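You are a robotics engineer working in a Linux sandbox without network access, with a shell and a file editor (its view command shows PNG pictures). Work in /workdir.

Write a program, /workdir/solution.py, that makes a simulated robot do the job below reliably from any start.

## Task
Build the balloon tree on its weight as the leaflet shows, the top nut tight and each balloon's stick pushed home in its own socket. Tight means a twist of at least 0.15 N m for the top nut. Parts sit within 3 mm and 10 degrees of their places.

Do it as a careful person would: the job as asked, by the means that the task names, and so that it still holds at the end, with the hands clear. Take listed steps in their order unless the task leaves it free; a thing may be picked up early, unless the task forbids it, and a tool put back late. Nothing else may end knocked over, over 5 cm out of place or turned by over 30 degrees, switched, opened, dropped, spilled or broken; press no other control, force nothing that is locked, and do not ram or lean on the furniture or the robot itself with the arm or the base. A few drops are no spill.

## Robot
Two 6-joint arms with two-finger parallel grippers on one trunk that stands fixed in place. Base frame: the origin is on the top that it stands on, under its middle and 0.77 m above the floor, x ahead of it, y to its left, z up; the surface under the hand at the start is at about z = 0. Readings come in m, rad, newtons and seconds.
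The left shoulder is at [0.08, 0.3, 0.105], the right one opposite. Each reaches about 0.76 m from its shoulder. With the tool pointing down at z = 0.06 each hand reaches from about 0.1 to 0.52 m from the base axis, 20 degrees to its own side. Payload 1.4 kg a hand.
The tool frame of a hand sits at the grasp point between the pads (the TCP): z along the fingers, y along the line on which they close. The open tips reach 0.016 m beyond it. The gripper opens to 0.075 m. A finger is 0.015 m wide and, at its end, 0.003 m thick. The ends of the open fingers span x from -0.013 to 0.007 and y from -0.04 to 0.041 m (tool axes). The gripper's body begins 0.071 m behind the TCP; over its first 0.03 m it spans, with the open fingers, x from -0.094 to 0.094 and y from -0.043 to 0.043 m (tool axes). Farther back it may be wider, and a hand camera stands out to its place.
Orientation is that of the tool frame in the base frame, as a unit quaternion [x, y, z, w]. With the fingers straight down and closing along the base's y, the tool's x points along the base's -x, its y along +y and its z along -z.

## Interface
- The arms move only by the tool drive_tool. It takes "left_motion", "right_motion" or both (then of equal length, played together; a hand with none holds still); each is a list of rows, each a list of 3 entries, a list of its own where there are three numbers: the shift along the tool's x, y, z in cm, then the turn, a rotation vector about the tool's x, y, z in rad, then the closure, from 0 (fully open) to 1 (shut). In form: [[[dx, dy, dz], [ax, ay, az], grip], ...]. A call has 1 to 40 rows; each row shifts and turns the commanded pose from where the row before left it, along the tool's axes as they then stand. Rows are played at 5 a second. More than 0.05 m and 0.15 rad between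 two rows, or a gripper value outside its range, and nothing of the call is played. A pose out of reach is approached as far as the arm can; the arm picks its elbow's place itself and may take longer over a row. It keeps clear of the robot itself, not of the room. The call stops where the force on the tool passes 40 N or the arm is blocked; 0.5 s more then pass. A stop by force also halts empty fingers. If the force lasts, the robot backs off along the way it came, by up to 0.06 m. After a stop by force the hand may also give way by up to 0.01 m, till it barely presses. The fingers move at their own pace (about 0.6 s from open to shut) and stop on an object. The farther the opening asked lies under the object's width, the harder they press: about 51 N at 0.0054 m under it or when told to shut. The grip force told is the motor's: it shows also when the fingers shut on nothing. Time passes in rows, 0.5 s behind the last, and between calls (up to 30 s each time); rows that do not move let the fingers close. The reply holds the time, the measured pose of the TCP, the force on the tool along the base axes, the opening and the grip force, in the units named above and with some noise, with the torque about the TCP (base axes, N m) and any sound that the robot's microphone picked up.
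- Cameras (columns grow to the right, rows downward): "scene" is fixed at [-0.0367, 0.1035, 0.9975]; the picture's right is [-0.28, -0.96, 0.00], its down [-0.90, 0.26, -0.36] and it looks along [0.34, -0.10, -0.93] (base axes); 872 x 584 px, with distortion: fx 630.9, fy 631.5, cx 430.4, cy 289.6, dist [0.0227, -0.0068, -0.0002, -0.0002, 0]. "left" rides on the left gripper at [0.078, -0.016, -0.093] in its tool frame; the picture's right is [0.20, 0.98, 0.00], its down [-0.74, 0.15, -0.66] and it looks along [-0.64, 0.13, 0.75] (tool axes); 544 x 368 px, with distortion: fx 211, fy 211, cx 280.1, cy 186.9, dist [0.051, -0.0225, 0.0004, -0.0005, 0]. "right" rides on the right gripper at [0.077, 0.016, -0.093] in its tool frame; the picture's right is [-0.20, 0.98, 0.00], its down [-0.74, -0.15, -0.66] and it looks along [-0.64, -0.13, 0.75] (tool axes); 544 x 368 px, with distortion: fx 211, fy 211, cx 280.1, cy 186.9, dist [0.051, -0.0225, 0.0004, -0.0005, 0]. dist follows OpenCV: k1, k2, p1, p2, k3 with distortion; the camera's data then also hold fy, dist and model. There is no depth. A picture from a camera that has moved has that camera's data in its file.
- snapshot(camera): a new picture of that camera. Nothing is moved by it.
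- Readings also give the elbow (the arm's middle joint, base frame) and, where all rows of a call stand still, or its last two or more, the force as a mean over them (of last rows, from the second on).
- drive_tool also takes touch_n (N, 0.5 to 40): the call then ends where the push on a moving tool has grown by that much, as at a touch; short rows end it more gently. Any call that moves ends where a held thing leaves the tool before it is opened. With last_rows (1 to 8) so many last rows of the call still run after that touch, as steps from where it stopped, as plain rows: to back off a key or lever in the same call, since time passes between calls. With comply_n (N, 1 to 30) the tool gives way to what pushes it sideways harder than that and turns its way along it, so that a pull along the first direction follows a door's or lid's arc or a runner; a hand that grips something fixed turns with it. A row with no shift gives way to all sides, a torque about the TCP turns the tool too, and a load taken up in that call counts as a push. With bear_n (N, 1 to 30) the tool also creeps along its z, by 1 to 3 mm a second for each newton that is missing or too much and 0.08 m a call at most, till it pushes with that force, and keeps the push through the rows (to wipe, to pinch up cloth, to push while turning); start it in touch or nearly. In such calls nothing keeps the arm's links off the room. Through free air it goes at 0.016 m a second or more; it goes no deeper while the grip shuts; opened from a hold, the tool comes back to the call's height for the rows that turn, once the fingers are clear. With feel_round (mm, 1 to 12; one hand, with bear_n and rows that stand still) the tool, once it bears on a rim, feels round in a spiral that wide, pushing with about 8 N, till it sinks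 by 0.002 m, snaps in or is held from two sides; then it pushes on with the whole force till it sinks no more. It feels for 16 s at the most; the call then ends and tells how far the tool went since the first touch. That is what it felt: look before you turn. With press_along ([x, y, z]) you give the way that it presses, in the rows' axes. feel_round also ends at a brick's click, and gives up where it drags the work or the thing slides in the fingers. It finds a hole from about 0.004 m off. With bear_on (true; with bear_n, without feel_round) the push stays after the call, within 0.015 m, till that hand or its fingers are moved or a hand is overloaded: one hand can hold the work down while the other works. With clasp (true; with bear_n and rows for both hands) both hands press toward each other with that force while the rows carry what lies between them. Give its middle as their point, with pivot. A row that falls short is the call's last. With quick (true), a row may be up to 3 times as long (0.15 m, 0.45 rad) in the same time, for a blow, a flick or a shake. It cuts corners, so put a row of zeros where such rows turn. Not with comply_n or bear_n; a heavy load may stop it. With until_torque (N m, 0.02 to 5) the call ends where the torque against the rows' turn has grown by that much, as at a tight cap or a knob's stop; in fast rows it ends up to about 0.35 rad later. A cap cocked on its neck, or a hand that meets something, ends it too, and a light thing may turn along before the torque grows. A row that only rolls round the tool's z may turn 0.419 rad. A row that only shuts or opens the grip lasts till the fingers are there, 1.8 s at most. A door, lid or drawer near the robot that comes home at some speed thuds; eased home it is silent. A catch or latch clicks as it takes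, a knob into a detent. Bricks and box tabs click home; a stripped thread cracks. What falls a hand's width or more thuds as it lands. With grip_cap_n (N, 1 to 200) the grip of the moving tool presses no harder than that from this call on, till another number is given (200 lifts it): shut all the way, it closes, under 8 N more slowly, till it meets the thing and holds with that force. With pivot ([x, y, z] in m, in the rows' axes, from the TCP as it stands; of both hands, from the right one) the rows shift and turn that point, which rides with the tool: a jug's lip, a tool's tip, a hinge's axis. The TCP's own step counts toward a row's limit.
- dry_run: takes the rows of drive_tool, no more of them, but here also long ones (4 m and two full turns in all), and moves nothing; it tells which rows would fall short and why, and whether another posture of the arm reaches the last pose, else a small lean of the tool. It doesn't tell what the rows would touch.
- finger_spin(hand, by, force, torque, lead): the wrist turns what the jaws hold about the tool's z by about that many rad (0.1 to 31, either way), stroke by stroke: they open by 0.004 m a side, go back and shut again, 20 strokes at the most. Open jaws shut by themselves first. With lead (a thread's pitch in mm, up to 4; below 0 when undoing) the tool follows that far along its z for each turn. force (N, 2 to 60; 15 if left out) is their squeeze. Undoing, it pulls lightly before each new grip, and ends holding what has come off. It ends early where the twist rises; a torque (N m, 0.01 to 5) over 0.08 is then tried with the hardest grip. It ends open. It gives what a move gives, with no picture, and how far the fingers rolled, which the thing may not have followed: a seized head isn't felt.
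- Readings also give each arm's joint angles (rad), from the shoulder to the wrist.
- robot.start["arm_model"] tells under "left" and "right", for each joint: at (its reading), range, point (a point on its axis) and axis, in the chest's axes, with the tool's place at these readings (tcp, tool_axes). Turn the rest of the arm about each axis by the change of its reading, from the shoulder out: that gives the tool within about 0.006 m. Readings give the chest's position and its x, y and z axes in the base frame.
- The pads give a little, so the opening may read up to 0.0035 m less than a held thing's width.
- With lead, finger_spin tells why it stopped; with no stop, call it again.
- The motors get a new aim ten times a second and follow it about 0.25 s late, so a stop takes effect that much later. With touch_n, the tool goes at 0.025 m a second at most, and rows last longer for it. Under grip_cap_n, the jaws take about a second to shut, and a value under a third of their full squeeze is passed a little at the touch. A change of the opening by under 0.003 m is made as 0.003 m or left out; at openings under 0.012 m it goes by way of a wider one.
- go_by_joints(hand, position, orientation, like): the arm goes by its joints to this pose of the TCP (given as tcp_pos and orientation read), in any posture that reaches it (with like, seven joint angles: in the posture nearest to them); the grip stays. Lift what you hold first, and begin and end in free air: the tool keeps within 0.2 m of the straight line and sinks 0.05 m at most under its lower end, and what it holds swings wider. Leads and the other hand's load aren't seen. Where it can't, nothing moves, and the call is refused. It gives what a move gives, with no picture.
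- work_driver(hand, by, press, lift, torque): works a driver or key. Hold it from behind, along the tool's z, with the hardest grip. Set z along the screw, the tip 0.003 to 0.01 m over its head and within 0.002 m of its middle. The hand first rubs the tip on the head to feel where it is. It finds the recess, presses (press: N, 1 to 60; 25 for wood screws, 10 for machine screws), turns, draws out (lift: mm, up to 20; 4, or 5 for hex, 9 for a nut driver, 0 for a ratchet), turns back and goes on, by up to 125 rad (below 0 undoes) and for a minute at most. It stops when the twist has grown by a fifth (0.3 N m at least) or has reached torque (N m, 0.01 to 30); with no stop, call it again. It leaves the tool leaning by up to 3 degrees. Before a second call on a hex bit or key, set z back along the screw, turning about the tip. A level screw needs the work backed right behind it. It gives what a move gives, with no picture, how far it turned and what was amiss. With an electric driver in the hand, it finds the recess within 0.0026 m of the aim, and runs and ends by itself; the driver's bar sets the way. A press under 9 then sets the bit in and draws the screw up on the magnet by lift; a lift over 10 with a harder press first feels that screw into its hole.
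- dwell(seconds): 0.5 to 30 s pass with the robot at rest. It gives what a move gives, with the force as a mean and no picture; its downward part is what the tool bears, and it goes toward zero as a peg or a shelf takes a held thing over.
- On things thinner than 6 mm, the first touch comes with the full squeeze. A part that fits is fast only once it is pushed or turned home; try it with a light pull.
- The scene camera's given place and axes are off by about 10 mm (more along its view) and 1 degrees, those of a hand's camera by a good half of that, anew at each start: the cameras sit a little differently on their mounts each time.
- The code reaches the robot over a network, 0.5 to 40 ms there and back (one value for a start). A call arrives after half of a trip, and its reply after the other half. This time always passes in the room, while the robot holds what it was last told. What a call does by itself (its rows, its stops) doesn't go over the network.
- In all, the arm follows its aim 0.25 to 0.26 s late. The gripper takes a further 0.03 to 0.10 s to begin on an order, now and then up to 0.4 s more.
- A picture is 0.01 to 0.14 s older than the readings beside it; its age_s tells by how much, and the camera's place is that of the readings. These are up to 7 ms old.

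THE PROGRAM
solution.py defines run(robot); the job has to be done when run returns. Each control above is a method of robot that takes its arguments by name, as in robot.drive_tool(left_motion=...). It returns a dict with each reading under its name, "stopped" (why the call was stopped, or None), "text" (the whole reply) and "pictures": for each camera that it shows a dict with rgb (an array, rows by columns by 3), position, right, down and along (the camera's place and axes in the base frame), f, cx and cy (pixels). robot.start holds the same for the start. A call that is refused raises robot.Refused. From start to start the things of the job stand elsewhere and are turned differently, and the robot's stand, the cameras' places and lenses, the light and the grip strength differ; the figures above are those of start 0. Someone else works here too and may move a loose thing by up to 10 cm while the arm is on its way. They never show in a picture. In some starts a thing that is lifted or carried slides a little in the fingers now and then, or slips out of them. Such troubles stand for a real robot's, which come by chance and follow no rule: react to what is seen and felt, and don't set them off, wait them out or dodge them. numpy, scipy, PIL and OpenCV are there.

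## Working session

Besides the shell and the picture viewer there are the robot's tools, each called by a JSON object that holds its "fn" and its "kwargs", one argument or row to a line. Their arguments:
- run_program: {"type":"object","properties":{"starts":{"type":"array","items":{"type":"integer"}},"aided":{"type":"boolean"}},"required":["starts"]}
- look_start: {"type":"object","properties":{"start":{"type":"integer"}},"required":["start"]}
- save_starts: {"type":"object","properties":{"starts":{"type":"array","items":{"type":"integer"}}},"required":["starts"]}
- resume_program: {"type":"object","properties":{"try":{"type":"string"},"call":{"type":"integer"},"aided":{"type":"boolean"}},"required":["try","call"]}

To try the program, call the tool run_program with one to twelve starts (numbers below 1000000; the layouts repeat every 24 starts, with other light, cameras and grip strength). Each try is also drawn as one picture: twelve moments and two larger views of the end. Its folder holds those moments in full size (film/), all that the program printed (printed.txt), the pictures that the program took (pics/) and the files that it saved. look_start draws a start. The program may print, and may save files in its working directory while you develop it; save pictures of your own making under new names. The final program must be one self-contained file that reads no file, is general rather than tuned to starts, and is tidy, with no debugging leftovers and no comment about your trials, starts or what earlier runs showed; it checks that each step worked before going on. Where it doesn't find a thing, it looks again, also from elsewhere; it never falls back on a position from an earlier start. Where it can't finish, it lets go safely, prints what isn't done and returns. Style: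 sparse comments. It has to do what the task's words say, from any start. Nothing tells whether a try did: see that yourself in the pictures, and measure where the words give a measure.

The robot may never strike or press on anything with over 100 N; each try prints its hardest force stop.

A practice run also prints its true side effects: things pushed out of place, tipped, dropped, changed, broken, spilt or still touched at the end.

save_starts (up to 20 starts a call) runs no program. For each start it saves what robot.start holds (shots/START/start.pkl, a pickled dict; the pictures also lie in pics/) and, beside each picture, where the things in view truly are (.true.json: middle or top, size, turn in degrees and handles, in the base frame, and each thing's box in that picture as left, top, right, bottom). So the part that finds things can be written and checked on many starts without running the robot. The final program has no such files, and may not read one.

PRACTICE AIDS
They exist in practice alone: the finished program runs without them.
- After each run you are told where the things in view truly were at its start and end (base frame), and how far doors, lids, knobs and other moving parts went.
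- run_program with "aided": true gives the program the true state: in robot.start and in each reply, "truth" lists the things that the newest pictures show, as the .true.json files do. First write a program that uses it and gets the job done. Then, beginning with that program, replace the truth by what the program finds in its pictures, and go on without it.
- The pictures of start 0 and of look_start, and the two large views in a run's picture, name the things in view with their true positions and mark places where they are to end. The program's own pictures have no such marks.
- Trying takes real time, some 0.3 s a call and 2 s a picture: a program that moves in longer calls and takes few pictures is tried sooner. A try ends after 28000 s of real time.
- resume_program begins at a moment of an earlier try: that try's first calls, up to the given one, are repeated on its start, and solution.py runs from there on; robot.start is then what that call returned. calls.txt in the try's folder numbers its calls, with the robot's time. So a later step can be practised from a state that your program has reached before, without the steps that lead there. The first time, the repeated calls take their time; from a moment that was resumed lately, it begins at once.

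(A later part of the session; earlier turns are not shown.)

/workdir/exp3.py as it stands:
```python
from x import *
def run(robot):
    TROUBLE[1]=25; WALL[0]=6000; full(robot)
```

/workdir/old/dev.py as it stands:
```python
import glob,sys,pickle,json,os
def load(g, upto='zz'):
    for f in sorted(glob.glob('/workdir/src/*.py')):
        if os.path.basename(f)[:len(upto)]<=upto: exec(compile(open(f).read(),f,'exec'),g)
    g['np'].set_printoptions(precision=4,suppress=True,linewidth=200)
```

{"fn": "run_program", "kwargs": {
  "starts": [210,211,212,213,214,215,216,217,218,219,220,221],
  "aided": true
}}

```text
start 210: the program ran to its end; ended at 1593 s after 1019 calls; force stops 0; side effects: none; picture: runs/048_start210/film.png
truly, at the start (base frame, m): balloon weight middle [0.3, 0.014, 0.064], turned 169.0 degrees; pegged bow middle [0.23, -0.263, 0.025], turned -90.0 degrees; spacer sleeve middle [0.331, -0.326, 0.012], turned -163.0 degrees; four-socket hub middle [0.38, -0.181, 0.032], turned -90.0 degrees; spacer sleeve middle [0.429, -0.061, 0.012], turned 125.0 degrees; two-socket hub middle [0.292, -0.14, 0.031], turned -7.0 degrees; pink heart balloon middle [0.27, 0.316, 0.073], turned -90.0 degrees; pink heart balloon middle [0.343, 0.176, 0.073], turned -90.0 degrees; teal round balloon middle [0.198, 0.283, 0.076], turned -90.0 degrees; teal round balloon middle [0.517, -0.041, 0.012], turned 31.0 degrees; purple heart balloon middle [0.169, 0.139, 0.021], turned -22.0 degrees; purple heart balloon middle [0.342, 0.283, 0.073], turned -90.0 degrees; gold star balloon middle [0.419, 0.317, 0.07], turned -88.0 degrees; top nut middle [0.29, -0.212, 0.031], turned 90.0 degrees; hub board middle [0.305, -0.218, 0.009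], turned -90.0 degrees; balloon block middle [0.309, 0.246, 0.011], turned -90.0 degrees
truly, at the end (base frame, m): balloon weight middle [0.264, -0.001, 0.064], turned -166.0 degrees; pegged bow middle [0.253, 0.045, 0.042], turned 13.0 degrees; spacer sleeve middle [0.264, -0.001, 0.087], turned -132.0 degrees; four-socket hub middle [0.264, -0.001, 0.072], turned -78.0 degrees; two-socket hub middle [0.264, -0.001, 0.111], turned 11.0 degrees; pink heart balloon middle [0.202, 0.039, 0.109], turned 34.0 degrees; pink heart balloon middle [0.304, 0.062, 0.109], turned -10.0 degrees; teal round balloon middle [0.329, -0.042, 0.111], turned 177.0 degrees; teal round balloon middle [0.223, -0.065, 0.112], turned 175.0 degrees; purple heart balloon middle [0.325, 0.01, 0.161], turned 20.0 degrees; purple heart balloon middle [0.203, -0.013, 0.161], turned 32.0 degrees; gold star balloon middle [0.261, -0.002, 0.198], turned -168.0 degrees; top nut middle [0.264, -0.001, 0.134], turned -94.0 degrees; hair roller middle [0.25, -0.754, 0.133], turned -180.0 degrees; hair roller middle [0.3, -0.754, 0.133], turned -180.0 degrees; hair roller middle [0.35, -0.754, 0.133], turned -180.0 degrees
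undone [] #1017 t1593 cpu 210 rss 299

start 211: the program ran to its end; ended at 1788 s after 1128 calls; force stops 0; side effects: none; picture: runs/048_start211/film.png
truly, at the start (base frame, m): balloon weight middle [0.245, -0.05, 0.064], turned -78.0 degrees; pegged bow middle [0.224, -0.373, 0.02], turned 64.0 degrees; spacer sleeve middle [0.287, -0.352, 0.03], turned -160.0 degrees; four-socket hub middle [0.38, -0.231, 0.032], turned -90.0 degrees; spacer sleeve middle [0.408, -0.12, 0.012], turned 153.0 degrees; two-socket hub middle [0.294, -0.231, 0.031], turned -90.0 degrees; pink heart balloon middle [0.271, 0.266, 0.073], turned -90.0 degrees; pink heart balloon middle [0.344, 0.125, 0.073], turned -90.0 degrees; teal round balloon middle [0.2, 0.233, 0.076], turned -90.0 degrees; teal round balloon middle [0.386, -0.118, 0.013], turned 29.0 degrees; purple heart balloon middle [0.199, 0.125, 0.073], turned -90.0 degrees; purple heart balloon middle [0.344, 0.233, 0.073], turned -90.0 degrees; gold star balloon middle [0.362, 0.272, 0.034], turned 73.0 degrees; top nut middle [0.229, -0.284, 0.031], turned 86.0 degrees; hub board middle [0.305, -0.268, 0.009], turned -90.0 degrees; balloon block middle [0.31, 0.196, 0.011], turned -90.0 degrees
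truly, at the end (base frame, m): balloon weight middle [0.205, -0.042, 0.064], turned -34.0 degrees; four-socket hub middle [0.205, -0.042, 0.072], turned -36.0 degrees; spacer sleeve middle [0.205, -0.042, 0.087], turned 149.0 degrees; two-socket hub middle [0.205, -0.042, 0.111], turned -38.0 degrees; pink heart balloon middle [0.217, -0.115, 0.109], turned 166.0 degrees; pink heart balloon middle [0.132, -0.054, 0.109], turned -58.0 degrees; teal round balloon middle [0.281, -0.029, 0.111], turned -58.0 degrees; teal round balloon middle [0.193, 0.034, 0.111], turned -14.0 degrees; purple heart balloon middle [0.157, -0.003, 0.162], turned 138.0 degrees; purple heart balloon middle [0.253, -0.081, 0.162], turned -43.0 degrees; gold star balloon middle [0.208, -0.04, 0.198], turned -36.0 degrees; top nut middle [0.205, -0.042, 0.134], turned -154.0 degrees; hub board middle [0.305, -0.268, 0.009], turned -90.0 degrees; hair roller middle [0.25, -0.804, 0.133], turned -180.0 degrees; hair roller middle [0.3, -0.804, 0.133], turned -180.0 degrees; hair roller middle [0.35, -0.804, 0.133], turned -180.0 degrees
truly, parts that move: cocoa matte eyeshadow palette lid turns from 0 (shut) to 115 (open) degrees: -0 at the start, -0 to -0 on the way, -0 at the end
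Setback: the upper sleeve cannot be found
undone [] #1124 t1788 cpu 240 rss 306

start 212: the program ran to its end; ended at 1583 s after 999 calls; force stops 0; side effects: none; picture: runs/048_start212/film.png
truly, at the start (base frame, m): balloon weight middle [0.258, -0.003, 0.064], turned -36.0 degrees; pegged bow middle [0.242, -0.321, 0.02], turned -134.0 degrees; spacer sleeve middle [0.361, -0.221, 0.03], turned 77.0 degrees; four-socket hub middle [0.388, -0.164, 0.032], turned -89.0 degrees; spacer sleeve middle [0.443, -0.306, 0.012], turned -136.0 degrees; two-socket hub middle [0.302, -0.165, 0.031], turned -89.0 degrees; pink heart balloon middle [0.266, 0.314, 0.073], turned -87.0 degrees; pink heart balloon middle [0.335, 0.171, 0.073], turned -91.0 degrees; teal round balloon middle [0.192, 0.282, 0.076], turned -91.0 degrees; teal round balloon middle [0.292, 0.068, 0.04], turned 121.0 degrees; purple heart balloon middle [0.19, 0.174, 0.073], turned -91.0 degrees; purple heart balloon middle [0.338, 0.28, 0.073], turned -143.0 degrees; gold star balloon middle [0.412, 0.312, 0.07], turned -91.0 degrees; top nut middle [0.256, -0.186, 0.031], turned -100.0 degrees; balloon block middle [0.302, 0.243, 0.011], turned -91.0 degrees; hub board middle [0.313, -0.202, 0.009], turned -89.0 degrees
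truly, at the end (base frame, m): balloon weight middle [0.204, -0.017, 0.064], turned -17.0 degrees; pegged bow middle [0.19, -0.063, 0.042], turned -106.0 degrees; four-socket hub middle [0.204, -0.017, 0.072], turned -108.0 degrees; spacer sleeve middle [0.204, -0.018, 0.087], turned -22.0 degrees; two-socket hub middle [0.204, -0.018, 0.111], turned -19.0 degrees; pink heart balloon middle [0.138, -0.051, 0.109], turned -40.0 degrees; pink heart balloon middle [0.238, -0.083, 0.109], turned -175.0 degrees; teal round balloon middle [0.169, 0.051, 0.111], turned -176.0 degrees; teal round balloon middle [0.272, 0.018, 0.111], turned -40.0 degrees; purple heart balloon middle [0.146, 0.003, 0.161], turned 153.0 degrees; purple heart balloon middle [0.263, -0.039, 0.161], turned 1.0 degrees; gold star balloon middle [0.203, -0.02, 0.198], turned 166.0 degrees; top nut middle [0.204, -0.017, 0.134], turned -96.0 degrees; hair roller middle [0.25, -0.754, 0.133], turned -180.0 degrees; hair roller middle [0.3, -0.754, 0.133], turned -180.0 degrees; hair roller middle [0.35, -0.754, 0.133], turned -180.0 degrees
undone [] #997 t1583 cpu 210 rss 300

start 213: the program ran to its end; ended at 1473 s after 937 calls; force stops 0; side effects: none; picture: runs/048_start213/film.png
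truly, at the start (base frame, m): balloon weight middle [0.306, 0.058, 0.064], turned -51.0 degrees; pegged bow middle [0.23, -0.213, 0.025], turned -90.0 degrees; spacer sleeve middle [0.282, -0.089, 0.03], turned -60.0 degrees; four-socket hub middle [0.38, -0.131, 0.032], turned -90.0 degrees; spacer sleeve middle [0.45, -0.157, 0.012], turned -151.0 degrees; two-socket hub middle [0.356, -0.242, 0.03], turned 74.0 degrees; pink heart balloon middle [0.272, 0.358, 0.073], turned -85.0 degrees; pink heart balloon middle [0.342, 0.216, 0.073], turned -74.0 degrees; teal round balloon middle [0.196, 0.319, 0.076], turned -89.0 degrees; teal round balloon middle [0.413, 0.248, 0.076], turned -89.0 degrees; purple heart balloon middle [0.198, 0.213, 0.073], turned -89.0 degrees; purple heart balloon middle [0.342, 0.32, 0.073], turned -67.0 degrees; gold star balloon middle [0.413, 0.359, 0.07], turned -89.0 degrees; top nut middle [0.257, -0.301, 0.013], turned -63.0 degrees; balloon block middle [0.307, 0.285, 0.011], turned -89.0 degrees; hub board middle [0.305, -0.168, 0.009], turned -90.0 degrees
truly, at the end (base frame, m): balloon weight middle [0.306, 0.058, 0.064], turned -51.0 degrees; pegged bow middle [0.269, 0.028, 0.042], turned 80.0 degrees; spacer sleeve middle [0.307, 0.059, 0.046], turned -127.0 degrees; four-socket hub middle [0.307, 0.058, 0.072], turned -52.0 degrees; spacer sleeve middle [0.306, 0.058, 0.087], turned -130.0 degrees; two-socket hub middle [0.306, 0.058, 0.111], turned 126.0 degrees; pink heart balloon middle [0.298, -0.015, 0.109], turned 150.0 degrees; pink heart balloon middle [0.233, 0.068, 0.109], turned 106.0 degrees; teal round balloon middle [0.383, 0.049, 0.111], turned 106.0 degrees; teal round balloon middle [0.316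, 0.134, 0.111], turned -30.0 degrees; purple heart balloon middle [0.269, 0.108, 0.162], turned -52.0 degrees; purple heart balloon middle [0.343, 0.009, 0.162], turned 127.0 degrees; gold star balloon middle [0.307, 0.058, 0.198], turned -50.0 degrees; top nut middle [0.306, 0.058, 0.134], turned -30.0 degrees; hair roller middle [0.25, -0.704, 0.133], turned -180.0 degrees; hair roller middle [0.3, -0.704, 0.133], turned -180.0 degrees
truly, parts that move: white drawer unit top drawer slides from 0 (shut) to 250 (open) mm: 0 at the start, 0 to 0 on the way, 0 at the end
undone [] #935 t1473 cpu 182 rss 286

start 214: the program ran to its end; ended at 1991 s after 1313 calls; force stops 0; side effects: none; picture: runs/048_start214/film.png
truly, at the start (base frame, m): balloon weight middle [0.254, -0.032, 0.064], turned 83.0 degrees; pegged bow middle [0.357, -0.317, 0.016], turned 117.0 degrees; spacer sleeve middle [0.305, -0.266, 0.03], turned -86.0 degrees; four-socket hub middle [0.375, -0.179, 0.032], turned -86.0 degrees; spacer sleeve middle [0.396, -0.055, 0.012], turned 157.0 degrees; two-socket hub middle [0.227, -0.286, 0.031], turned -2.0 degrees; pink heart balloon middle [0.277, 0.306, 0.073], turned -105.0 degrees; pink heart balloon middle [0.337, 0.16, 0.073], turned -95.0 degrees; teal round balloon middle [0.202, 0.279, 0.076], turned -95.0 degrees; teal round balloon middle [0.412, 0.187, 0.076], turned -94.0 degrees; purple heart balloon middle [0.149, 0.077, 0.012], turned -3.0 degrees; purple heart balloon middle [0.346, 0.269, 0.073], turned -95.0 degrees; gold star balloon middle [0.422, 0.298, 0.07], turned -97.0 degrees; top nut middle [0.247, -0.173, 0.031], turned -161.0 degrees; balloon block middle [0.309, 0.234, 0.011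], turned -95.0 degrees; hub board middle [0.302, -0.221, 0.009], turned -86.0 degrees
truly, at the end (base frame, m): balloon weight middle [0.283, -0.038, 0.064], turned 2.0 degrees; pegged bow middle [0.285, -0.086, 0.042], turned -70.0 degrees; spacer sleeve middle [0.284, -0.039, 0.046], turned -154.0 degrees; four-socket hub middle [0.283, -0.039, 0.072], turned -90.0 degrees; spacer sleeve middle [0.283, -0.038, 0.087], turned 159.0 degrees; two-socket hub middle [0.283, -0.038, 0.111], turned 177.0 degrees; pink heart balloon middle [0.231, -0.091, 0.109], turned 158.0 degrees; pink heart balloon middle [0.336, -0.09, 0.109], turned -158.0 degrees; teal round balloon middle [0.337, 0.016, 0.111], turned -21.0 degrees; teal round balloon middle [0.229, 0.015, 0.111], turned -158.0 degrees; purple heart balloon middle [0.346, -0.042, 0.161], turned 18.0 degrees; purple heart balloon middle [0.221, -0.036, 0.161], turned 5.0 degrees; gold star balloon middle [0.286, -0.037, 0.198], turned -177.0 degrees; top nut middle [0.283, -0.038, 0.134], turned -153.0 degrees; hair roller middle [0.25, -0.754, 0.133], turned -180.0 degrees; hair roller middle [0.3, -0.754, 0.133], turned -180.0 degrees
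truly, parts that move: cocoa matte eyeshadow palette lid turns from 0 (shut) to 115 (open) degrees: -0 at the start, -0 to -0 on the way, -0 at the end
Setback: the fingers did not shut on the nut
Setback: the top nut does not go in
undone [] #1313 t1991 cpu 251 rss 305

start 215: the program ran to its end; ended at 2037 s after 1313 calls; force stops 0; side effects: none; picture: runs/048_start215/film.png
truly, at the start (base frame, m): balloon weight middle [0.258, -0.026, 0.064], turned 9.0 degrees; pegged bow middle [0.316, -0.401, 0.018], turned -53.0 degrees; spacer sleeve middle [0.299, -0.287, 0.03], turned -138.0 degrees; four-socket hub middle [0.38, -0.231, 0.032], turned -90.0 degrees; spacer sleeve middle [0.414, -0.289, 0.03], turned 45.0 degrees; two-socket hub middle [0.275, -0.198, 0.03], turned 90.0 degrees; pink heart balloon middle [0.271, 0.267, 0.073], turned -90.0 degrees; pink heart balloon middle [0.343, 0.124, 0.073], turned -90.0 degrees; teal round balloon middle [0.165, 0.172, 0.034], turned 81.0 degrees; teal round balloon middle [0.417, 0.16, 0.076], turned -90.0 degrees; purple heart balloon middle [0.2, 0.123, 0.073], turned -92.0 degrees; purple heart balloon middle [0.343, 0.233, 0.073], turned -90.0 degrees; gold star balloon middle [0.42, 0.267, 0.07], turned -90.0 degrees; top nut middle [0.228, -0.383, 0.013], turned -130.0 degrees; hub board middle [0.305, -0.268, 0.009], turned -90.0 degrees; balloon block middle [0.31, 0.196, 0.011], turned -90.0 degrees
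truly, at the end (base frame, m): balloon weight middle [0.258, -0.026, 0.064], turned 9.0 degrees; spacer sleeve middle [0.258, -0.026, 0.087], turned -64.0 degrees; four-socket hub middle [0.258, -0.026, 0.072], turned -82.0 degrees; spacer sleeve middle [0.258, -0.026, 0.046], turned 15.0 degrees; two-socket hub middle [0.258, -0.026, 0.111], turned 7.0 degrees; pink heart balloon middle [0.317, -0.07, 0.109], turned -150.0 degrees; pink heart balloon middle [0.214, -0.085, 0.109], turned -14.0 degrees; teal round balloon middle [0.304, 0.036, 0.111], turned 166.0 degrees; teal round balloon middle [0.196, 0.02, 0.111], turned 173.0 degrees; purple heart balloon middle [0.32, -0.018, 0.161], turned 166.0 degrees; purple heart balloon middle [0.196, -0.033, 0.161], turned 175.0 degrees; gold star balloon middle [0.258, -0.024, 0.198], turned 6.0 degrees; top nut middle [0.258, -0.026, 0.134], turned -49.0 degrees; hub board middle [0.305, -0.268, 0.009], turned -90.0 degrees; hair roller middle [0.25, -0.804, 0.133], turned -180.0 degrees; hair roller middle [0.3, -0.804, 0.133], turned -180.0 degrees
truly, parts that move: sand satin eyeshadow palette lid turns from 0 (shut) to 115 (open) degrees: -0 at the start, -0 to -0 on the way, -0 at the end
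Setback: the weight is not where it was
undone [] #1312 t2037 cpu 234 rss 283

start 216: the program ran to its end; ended at 1569 s after 1009 calls; force stops 0; side effects: none; picture: runs/048_start216/film.png
truly, at the start (base frame, m): balloon weight middle [0.358, -0.004, 0.064], turned 22.0 degrees; pegged bow middle [0.281, -0.364, 0.018], turned -58.0 degrees; spacer sleeve middle [0.231, -0.2, 0.03], turned -76.0 degrees; four-socket hub middle [0.381, -0.173, 0.032], turned -88.0 degrees; spacer sleeve middle [0.426, -0.311, 0.011], turned -8.0 degrees; two-socket hub middle [0.233, -0.148, 0.031], turned 161.0 degrees; pink heart balloon middle [0.265, 0.307, 0.073], turned -86.0 degrees; pink heart balloon middle [0.351, 0.169, 0.073], turned -86.0 degrees; teal round balloon middle [0.197, 0.266, 0.076], turned -85.0 degrees; teal round balloon middle [0.444, 0.218, 0.034], turned 135.0 degrees; purple heart balloon middle [0.205, 0.159, 0.073], turned -85.0 degrees; purple heart balloon middle [0.34, 0.278, 0.073], turned -85.0 degrees; gold star balloon middle [0.413, 0.317, 0.07], turned -83.0 degrees; top nut middle [0.32, -0.419, 0.013], turned -88.0 degrees; balloon block middle [0.309, 0.238, 0.011], turned -85.0 degrees; hub board middle [0.307, -0.212, 0.009], turned -88.0 degrees
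truly, at the end (base frame, m): balloon weight middle [0.246, -0.043, 0.064], turned 0.0 degrees; pegged bow middle [0.247, -0.09, 0.042], turned -1.0 degrees; four-socket hub middle [0.247, -0.042, 0.072], turned -91.0 degrees; spacer sleeve middle [0.247, -0.042, 0.087], turned -137.0 degrees; two-socket hub middle [0.246, -0.043, 0.111], turned 177.0 degrees; pink heart balloon middle [0.298, -0.095, 0.109], turned -159.0 degrees; pink heart balloon middle [0.193, -0.094, 0.109], turned -23.0 degrees; teal round balloon middle [0.301, 0.011, 0.112], turned 165.0 degrees; teal round balloon middle [0.194, 0.013, 0.111], turned -160.0 degrees; purple heart balloon middle [0.308, -0.044, 0.162], turned 173.0 degrees; purple heart balloon middle [0.184, -0.041, 0.162], turned -4.0 degrees; gold star balloon middle [0.247, -0.045, 0.198], turned 2.0 degrees; top nut middle [0.246, -0.043, 0.134], turned -16.0 degrees; hair roller middle [0.25, -0.754, 0.133], turned -180.0 degrees; hair roller middle [0.3, -0.754, 0.133], turned -180.0 degrees; hair roller middle [0.35, -0.754, 0.133], turned -180.0 degrees
undone [] #1008 t1569 cpu 200 rss 294

start 217: the program ran to its end; ended at 1526 s after 1005 calls; force stops 0; side effects: none; picture: runs/048_start217/film.png
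truly, at the start (base frame, m): balloon weight middle [0.243, 0.037, 0.064], turned 21.0 degrees; pegged bow middle [0.244, -0.319, 0.02], turned 79.0 degrees; spacer sleeve middle [0.351, -0.222, 0.03], turned 69.0 degrees; four-socket hub middle [0.385, -0.123, 0.032], turned -87.0 degrees; spacer sleeve middle [0.39, 0.013, 0.012], turned 105.0 degrees; two-socket hub middle [0.268, -0.172, 0.031], turned 20.0 degrees; pink heart balloon middle [0.261, 0.365, 0.073], turned -87.0 degrees; pink heart balloon middle [0.34, 0.225, 0.073], turned -30.0 degrees; teal round balloon middle [0.192, 0.325, 0.076], turned -87.0 degrees; teal round balloon middle [0.41, 0.261, 0.076], turned -87.0 degrees; purple heart balloon middle [0.183, 0.144, 0.011], turned 110.0 degrees; purple heart balloon middle [0.338, 0.334, 0.073], turned -87.0 degrees; gold star balloon middle [0.407, 0.371, 0.07], turned -87.0 degrees; top nut middle [0.299, -0.277, 0.013], turned -27.0 degrees; balloon block middle [0.302, 0.295, 0.011], turned -87.0 degrees; hub board middle [0.313, -0.164, 0.009], turned -87.0 degrees
truly, at the end (base frame, m): balloon weight middle [0.205, 0.019, 0.064], turned 16.0 degrees; pegged bow middle [0.219, -0.027, 0.042], turned -73.0 degrees; spacer sleeve middle [0.205, 0.019, 0.046], turned 102.0 degrees; four-socket hub middle [0.206, 0.019, 0.072], turned 15.0 degrees; spacer sleeve middle [0.206, 0.019, 0.087], turned 15.0 degrees; two-socket hub middle [0.206, 0.019, 0.111], turned 14.0 degrees; pink heart balloon middle [0.169, -0.045, 0.109], turned -7.0 degrees; pink heart balloon middle [0.27, -0.018, 0.109], turned -143.0 degrees; teal round balloon middle [0.139, 0.057, 0.112], turned -146.0 degrees; teal round balloon middle [0.244, 0.085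, 0.111], turned -7.0 degrees; purple heart balloon middle [0.265, 0.035, 0.162], turned -161.0 degrees; purple heart balloon middle [0.145, 0.004, 0.161], turned -144.0 degrees; gold star balloon middle [0.207, 0.016, 0.198], turned 17.0 degrees; top nut middle [0.205, 0.019, 0.134], turned -163.0 degrees; hair roller middle [0.25, -0.704, 0.133], turned -180.0 degrees; hair roller middle [0.3, -0.704, 0.133], turned -180.0 degrees
Setback: the left arm was held up
undone [] #1001 t1526 cpu 213 rss 293

start 218: the program ran to its end; ended at 1493 s after 963 calls; force stops 0; side effects: none; picture: runs/048_start218/film.png
truly, at the start (base frame, m): balloon weight middle [0.252, 0.028, 0.064], turned -9.0 degrees; pegged bow middle [0.229, -0.318, 0.016], turned 63.0 degrees; spacer sleeve middle [0.254, -0.146, 0.03], turned -49.0 degrees; four-socket hub middle [0.38, -0.181, 0.032], turned -90.0 degrees; spacer sleeve middle [0.386, -0.297, 0.03], turned -2.0 degrees; two-socket hub middle [0.31, -0.197, 0.031], turned -67.0 degrees; pink heart balloon middle [0.272, 0.316, 0.073], turned -91.0 degrees; pink heart balloon middle [0.344, 0.175, 0.073], turned -90.0 degrees; teal round balloon middle [0.199, 0.283, 0.076], turned -90.0 degrees; teal round balloon middle [0.416, 0.208, 0.076], turned -87.0 degrees; purple heart balloon middle [0.2, 0.175, 0.073], turned -90.0 degrees; purple heart balloon middle [0.344, 0.283, 0.073], turned -90.0 degrees; gold star balloon middle [0.471, 0.365, 0.012], turned -173.0 degrees; top nut middle [0.339, -0.327, 0.013], turned -107.0 degrees; balloon block middle [0.31, 0.246, 0.011], turned -90.0 degrees; hub board middle [0.305, -0.218, 0.009], turned -90.0 degrees
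truly, at the end (base frame, m): balloon weight middle [0.222, -0.037, 0.064], turned 0.0 degrees; pegged bow middle [0.222, -0.085, 0.042], turned -71.0 degrees; spacer sleeve middle [0.222, -0.038, 0.046], turned -127.0 degrees; four-socket hub middle [0.222, -0.037, 0.072], turned -92.0 degrees; spacer sleeve middle [0.221, -0.037, 0.087], turned 107.0 degrees; two-socket hub middle [0.222, -0.038, 0.111], turned -3.0 degrees; pink heart balloon middle [0.169, -0.088, 0.109], turned -23.0 degrees; pink heart balloon middle [0.273, -0.091, 0.109], turned -160.0 degrees; teal round balloon middle [0.169, 0.018, 0.111], turned -160.0 degrees; teal round balloon middle [0.278, 0.015, 0.111], turned -24.0 degrees; purple heart balloon middle [0.284, -0.041, 0.161], turned 155.0 degrees; purple heart balloon middle [0.16, -0.035, 0.161], turned 4.0 degrees; gold star balloon middle [0.222, -0.035, 0.198], turned 180.0 degrees; top nut middle [0.222, -0.037, 0.134], turned -167.0 degrees; hair roller middle [0.25, -0.754, 0.133], turned -180.0 degrees; hair roller middle [0.3, -0.754, 0.133], turned -180.0 degrees
truly, parts that move: white drawer unit top drawer slides from 0 (shut) to 250 (open) mm: 0 at the start, 0 to 0 on the way, 0 at the end
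Setback: the right hand was held up at the nut
undone [] #961 t1493 cpu 194 rss 307

start 219: the program ran to its end; ended at 1499 s after 986 calls; force stops 0; side effects: none; picture: runs/048_start219/film.png
truly, at the start (base frame, m): balloon weight middle [0.371, 0.0, 0.064], turned -166.0 degrees; pegged bow middle [0.23, -0.263, 0.025], turned -90.0 degrees; spacer sleeve middle [0.235, -0.194, 0.03], turned 77.0 degrees; four-socket hub middle [0.38, -0.181, 0.032], turned -90.0 degrees; spacer sleeve middle [0.443, -0.237, 0.012], turned 152.0 degrees; two-socket hub middle [0.298, -0.149, 0.03], turned 91.0 degrees; pink heart balloon middle [0.274, 0.306, 0.073], turned -88.0 degrees; pink heart balloon middle [0.351, 0.164, 0.073], turned -88.0 degrees; teal round balloon middle [0.204, 0.268, 0.076], turned -88.0 degrees; teal round balloon middle [0.423, 0.201, 0.076], turned -88.0 degrees; purple heart balloon middle [0.207, 0.161, 0.073], turned -88.0 degrees; purple heart balloon middle [0.348, 0.274, 0.073], turned -88.0 degrees; gold star balloon middle [0.449, 0.351, 0.021], turned 145.0 degrees; top nut middle [0.257, -0.148, 0.031], turned -5.0 degrees; balloon block middle [0.315, 0.236, 0.011], turned -88.0 degrees; hub board middle [0.305, -0.218, 0.009], turned -90.0 degrees
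truly, at the end (base frame, m): balloon weight middle [0.186, -0.001, 0.064], turned -167.0 degrees; spacer sleeve middle [0.186, -0.001, 0.046], turned 21.0 degrees; four-socket hub middle [0.186, -0.001, 0.072], turned -79.0 degrees; spacer sleeve middle [0.186, -0.001, 0.087], turned -100.0 degrees; two-socket hub middle [0.186, -0.001, 0.111], turned 10.0 degrees; pink heart balloon middle [0.125, 0.041, 0.109], turned 33.0 degrees; pink heart balloon middle [0.228, 0.061, 0.109], turned -11.0 degrees; teal round balloon middle [0.25, -0.044, 0.111], turned -147.0 degrees; teal round balloon middle [0.143, -0.063, 0.112], turned -180.0 degrees; purple heart balloon middle [0.247, 0.011, 0.162], turned -170.0 degrees; purple heart balloon middle [0.126, -0.013, 0.161], turned 1.0 degrees; gold star balloon middle [0.185, 0.002, 0.198], turned 10.0 degrees; top nut middle [0.186, -0.001, 0.134], turned -149.0 degrees; hair roller middle [0.25, -0.754, 0.133], turned -180.0 degrees; hair roller middle [0.3, -0.754, 0.133], turned -180.0 degrees; hair roller middle [0.35, -0.754, 0.133], turned -180.0 degrees
truly, parts that move: sand satin eyeshadow palette lid turns from 0 (shut) to 115 (open) degrees: -0 at the start, -0 to -0 on the way, -0 at the end; white drawer unit top drawer slides from 0 (shut) to 250 (open) mm: 0 at the start, 0 to 0 on the way, 0 at the end
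Setback: no free way for the right arm
undone [] #984 t1499 cpu 190 rss 281

start 220: the program ran to its end; ended at 1748 s after 1131 calls; force stops 0; side effects: none; picture: runs/048_start220/film.png
truly, at the start (base frame, m): balloon weight middle [0.329, 0.049, 0.064], turned -13.0 degrees; pegged bow middle [0.235, -0.217, 0.025], turned -87.0 degrees; spacer sleeve middle [0.284, -0.215, 0.03], turned -177.0 degrees; four-socket hub middle [0.38, -0.127, 0.032], turned -87.0 degrees; spacer sleeve middle [0.449, -0.033, 0.012], turned -147.0 degrees; two-socket hub middle [0.303, -0.1, 0.03], turned 79.0 degrees; pink heart balloon middle [0.273, 0.369, 0.073], turned -89.0 degrees; pink heart balloon middle [0.347, 0.224, 0.073], turned -34.0 degrees; teal round balloon middle [0.169, 0.33, 0.021], turned -45.0 degrees; teal round balloon middle [0.417, 0.258, 0.076], turned -90.0 degrees; purple heart balloon middle [0.201, 0.225, 0.073], turned -90.0 degrees; purple heart balloon middle [0.349, 0.332, 0.073], turned -85.0 degrees; gold star balloon middle [0.403, 0.317, 0.034], turned -159.0 degrees; top nut middle [0.284, -0.272, 0.021], turned -87.0 degrees; balloon block middle [0.311, 0.296, 0.011], turned -90.0 degrees; hub board middle [0.307, -0.168, 0.009], turned -87.0 degrees
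truly, at the end (base frame, m): balloon weight middle [0.302, 0.044, 0.064], turned -13.0 degrees; pegged bow middle [0.292, -0.002, 0.042], turned -14.0 degrees; four-socket hub middle [0.303, 0.045, 0.072], turned -104.0 degrees; spacer sleeve middle [0.302, 0.044, 0.087], turned -101.0 degrees; two-socket hub middle [0.302, 0.045, 0.111], turned 164.0 degrees; pink heart balloon middle [0.34, -0.019, 0.109], turned -172.0 degrees; pink heart balloon middle [0.239, 0.007, 0.109], turned -36.0 degrees; teal round balloon middle [0.264, 0.111, 0.111], turned 52.0 degrees; teal round balloon middle [0.369, 0.083, 0.111], turned -1.0 degrees; purple heart balloon middle [0.243, 0.063, 0.161], turned 3.0 degrees; purple heart balloon middle [0.362, 0.027, 0.161], turned 142.0 degrees; gold star balloon middle [0.302, 0.046, 0.198], turned -13.0 degrees; top nut middle [0.302, 0.044, 0.134], turned 140.0 degrees; hair roller middle [0.25, -0.704, 0.133], turned -180.0 degrees; hair roller middle [0.3, -0.704, 0.133], turned -180.0 degrees; hair roller middle [0.35, -0.704, 0.133], turned -180.0 degrees
truly, parts that move: white drawer unit middle drawer slides from 0 (shut) to 250 (open) mm: -0 at the start, -0 to -0 on the way, -0 at the end
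Setback: the right arm cannot reach there
Setback: the right arm was held up
Setback: the teal has slid in the fingers
undone [] #1129 t1748 cpu 233 rss 265

start 221: the program ran to its end; ended at 1667 s after 1063 calls; force stops 0; side effects: none; picture: runs/048_start221/film.png
truly, at the start (base frame, m): balloon weight middle [0.338, 0.057, 0.064], turned 14.0 degrees; pegged bow middle [0.245, -0.195, 0.025], turned -89.0 degrees; spacer sleeve middle [0.237, -0.275, 0.012], turned -51.0 degrees; four-socket hub middle [0.393, -0.11, 0.032], turned -89.0 degrees; spacer sleeve middle [0.392, -0.22, 0.03], turned 57.0 degrees; two-socket hub middle [0.303, -0.145, 0.031], turned 100.0 degrees; pink heart balloon middle [0.28, 0.368, 0.073], turned -91.0 degrees; pink heart balloon middle [0.347, 0.226, 0.073], turned -76.0 degrees; teal round balloon middle [0.207, 0.333, 0.076], turned -91.0 degrees; teal round balloon middle [0.422, 0.254, 0.076], turned -91.0 degrees; purple heart balloon middle [0.176, 0.154, 0.011], turned 2.0 degrees; purple heart balloon middle [0.351, 0.332, 0.073], turned -89.0 degrees; gold star balloon middle [0.425, 0.364, 0.07], turned -91.0 degrees; top nut middle [0.238, -0.113, 0.035], turned -89.0 degrees; balloon block middle [0.316, 0.294, 0.011], turned -91.0 degrees; hub board middle [0.319, -0.148, 0.009], turned -89.0 degrees
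truly, at the end (base frame, m): balloon weight middle [0.302, 0.062, 0.064], turned -42.0 degrees; pegged bow middle [0.27, 0.026, 0.042], turned 138.0 degrees; spacer sleeve middle [0.303, 0.062, 0.087], turned -31.0 degrees; four-socket hub middle [0.303, 0.062, 0.072], turned -134.0 degrees; spacer sleeve middle [0.303, 0.063, 0.046], turned 38.0 degrees; two-socket hub middle [0.303, 0.062, 0.111], turned 135.0 degrees; pink heart balloon middle [0.229, 0.061, 0.11], turned -56.0 degrees; pink heart balloon middle [0.305, -0.012, 0.109], turned -21.0 degrees; teal round balloon middle [0.301, 0.139, 0.111], turned 158.0 degrees; teal round balloon middle [0.379, 0.064, 0.111], turned -66.0 degrees; purple heart balloon middle [0.346, 0.018, 0.161], turned 127.0 degrees; purple heart balloon middle [0.26, 0.107, 0.161], turned 148.0 degrees; gold star balloon middle [0.305, 0.062, 0.198], turned 138.0 degrees; top nut middle [0.302, 0.062, 0.134], turned -163.0 degrees; hair roller middle [0.25, -0.704, 0.133], turned -180.0 degrees; hair roller middle [0.3, -0.704, 0.133], turned -180.0 degrees
truly, parts that move: white drawer unit top drawer slides from 0 (shut) to 250 (open) mm: 0 at the start, 0 to 0 on the way, 0 at the end
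Setback: the fingers did not shut on the purple
undone [] #1063 t1667 cpu 215 rss 282
```

```bash
cd /workdir; for s in 214 215 217 218 219; do echo "=========== $s"; grep -n -B7 -A3 '!!' runs/048_start$s/log.txt | grep -v "look #\|turn_nut" | cut -c1-210 | head -34; done
```

```text
=========== 214
196-choose (<top nut>) (nut) ((False 0 14) (False 0.001 40)) -> (<top nut> nut left body/a-47/z0 [ 246 -176   32] None) #403 t650 
197-take left nut body/a-47/z0 [ 246 -176   32] 200 #403 t650
200-      #410 drive_tool: None | left hand out of reach, approached as far as the arm can: row 1 (row 1: the arm would meet the robot's body; short by 0.006 m and 0.017 rad)
201-      #412 drive_tool: None | left hand out of reach, approached as far as the arm can: row 1 (row 1: the arm would meet the robot's body; short by 0.012 m and 0.0 rad)
202-      #414 drive_tool: None | left hand out of reach, approached as far as the arm can: row 1 (row 1: the arm would meet the robot's body; short by 0.013 m and 0.035 rad)
203:    !! the fingers did not shut on the nut (in grip) #417 t671
204-== ck (trouble) #417 t671
205-recover  #417 t671
206-  locate weight -> False [283 -38   0] #422 t672 
--
252-  load nut moved [-0.1  0.1  0.4  0.2  0.3  0.3] gap24.8 F[ 0  1 -4]
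254-  line_up right <top nut> [0 0 0] (left right) -> rel[-0.2 -0.2 14.8 -0.1 -0.3 -0.3] gap24.8 F[ 1 -1  3] #544 t823 
255-    feel_in False -0.1,-0.3,4.2 -0.3,-0.4,3.1 -0.1,-0.7,0.3 -0.3,-0.9,0.2 -0.2,-0.9,0.6 0.4,-0.8,0.2 0.7,-0.7,0.1 0.4,-0.9,-0.0 0.6,-0.2,0.5 0.4,-0.2,-0.3 -0.8,-0.6,-1.0 -0.9,-0.9,-1.0 -1.1,-0.4,-0.3 0.2,0.
256-  slide_home right <top nut> [0 0 0] (left right) -> False rel[-0.4  1.3 10.4 -1.1  0.4 -2.5] gap24.8 F[ 2 -1  3] #566 t840 
257:  !! the top nut does not go in (in put) #567 t842
258-== ck (trouble) #567 t842
259-recover  #567 t842
260-  locate weight -> False [283 -38   0] #572 t843 
=========== 215
=========== 217
286-  tighten right 0.08 -> True Mz [0.1, 0.11, 0.09, 0.01, -0.01, -0.05, -0.05, 0.35, 0.26, 0.33, 0.37, 0.04] #508 t826 
289-== ck #518 t836 cpu 107 wall 1010
290-examine purple #519 t836
291-    #522 drive_tool: None | left hand out of reach, approached as far as the arm can: row 33 (row 33: the arm would meet the other arm; short by 0.015 m and 0.07 rad)
292:  !! the left arm was held up (in examine) #526 t860
293-== ck (trouble) #526 t860
294-recover  #526 t860
295-  locate weight -> False [205  21   0] #531 t862 
=========== 218
222-== ck #390 t588 cpu 91 wall 688
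223-screw_nut  #391 t588
224-  brace left [58 60 44] 12 #392 t596
227-    #402 drive_tool: None | right hand out of reach, approached as far as the arm can: row 8 (row 8: the arm would meet the other arm; short by 0.003 m and 0.017 rad)
228-      #404 drive_tool: None | right hand out of reach, approached as far as the arm can: row 1 (row 1: the arm would meet the other arm; short by 0.003 m and 0.052 rad)
230-== ck (trouble) #407 t620
231-recover  #407 t620
232-  locate weight -> False [221 -36   0] #412 t621 
=========== 219
364-fetched block 30/0.40 board 0/0.00
365-== ck #655 t1037 cpu 124 wall 1203
366-choose (<star>) (star) ((False 0 14) (False 0.001 40)) -> (<star> star left held/a173/z0 None (body/a24/z91 [260  23 274])) #655 t1037 
367-hand_over left body/a24/z91 [260  23 274] #655 t1037
370-  load star moved [-3.8 -0.1  0.2  1.4 17.1 -0.6] gap4.5 F[0 1 3]
371:  !! no free way for the right arm (in hand_over) #659 t1054
372-== ck (trouble) #659 t1054
373-recover  #659 t1054
374-  locate weight -> False [185   0   0] #664 t1056 
```

```bash
cd /workdir && cat solution.py | head -5 && ls && ls runs | tail -5 && wc -l src/*.py && cat make.py
```

```text
import sys; sys.path.insert(0,'/workdir')
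from exp3 import run
__pycache__
armarm.pkl
armarm2.pkl
bench
bows.pkl
cams.pkl
colours.pkl
dev.py
dim.json
e1.py
e2.py
ed.py
ends.py
ends045.txt
exp0.py
exp1.py
exp2.py
exp3.py
exp4.py
exp5.py
final_v1.py
fr.pkl
lagdata.pkl
lg.py
make.py
mont.py
nutfaces.pkl
o0.txt
o1.txt
o2.txt
off.py
old
pics
pv.py
rt0.pkl
rt1.pkl
runs
s1.txt
s2.txt
shots
sim.py
simall.sh
simlog
sol.py
solution.py
src
src_bak_0910
src_bak_1020
src_bak_1130
src_bak_1320
start0
t100.py
t101.py
t102.py
t103.py
t104.py
t105.py
t105_0.pkl
t105_19.pkl
t106.py
t107.py
t108.py
t109.py
t110.py
t111.py
t112.py
t113.py
t114.py
t115.py
t116.py
t13.py
t15.py
t20.py
t21.py
t22.py
t23.py
t24.py
t25.py
t26.py
t27.py
t28.py
t29.py
t30.py
t31.py
t32.py
t33.py
t34.py
t35.py
t36.py
t37.py
t38.py
t39.py
t40.py
t41.py
t42.py
t43.py
t44.py
t45.py
t46.py
t47.py
t48.py
t49.py
t50.py
t51.py
t52.py
t53.py
t54.py
t55.py
t56.py
t57.py
t58.py
t59.py
t60.py
t61.py
t62.py
t63.py
t64.py
t65.py
t66.py
t67.py
t70.py
t71.py
t72.py
t73.py
t74.py
t75.py
t76.py
t77.py
t78.py
t79.py
t80.py
t81.py
t82.py
t83.py
t84.py
t85.py
t86.py
t87.py
t88.py
t90.py
t91.py
t92.py
t93.py
t94.py
t95.py
t96.py
t97.py
t98.py
t99.py
truth.py
v
vw.py
wpose.pkl
x.py
048_start217
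048_start218
048_start219
048_start220
048_start221
   176 src/a_geom.py
    44 src/b0_paint.py
   149 src/b1_shape.py
   158 src/c_models.py
   165 src/d_sight.py
   223 src/e_world.py
   400 src/f_find.py
   178 src/g_room.py
   275 src/h_arms.py
   182 src/i_plan.py
   245 src/j_watch.py
   270 src/k_job.py
   204 src/l_plan.py
   371 src/m_build.py
    12 src/n_run.py
  3052 total
import dev
s=dev.source()
a="        self.debug = best, Ws, nut\n"; assert s.count(a)==1
s=s.replace(a,'')
head='''"""Builds the balloon tree on its weight, in the order of the leaflet.

The parts are found by fitting solid models to the pictures; the same fit corrects the arms' readings and the cameras' places.
Grasps, handovers and ways are planned from that estimate, and each step is checked by eye and by feel before the next one begins.
"""
'''
open('/workdir/solution.py','w').write(head+s)
```

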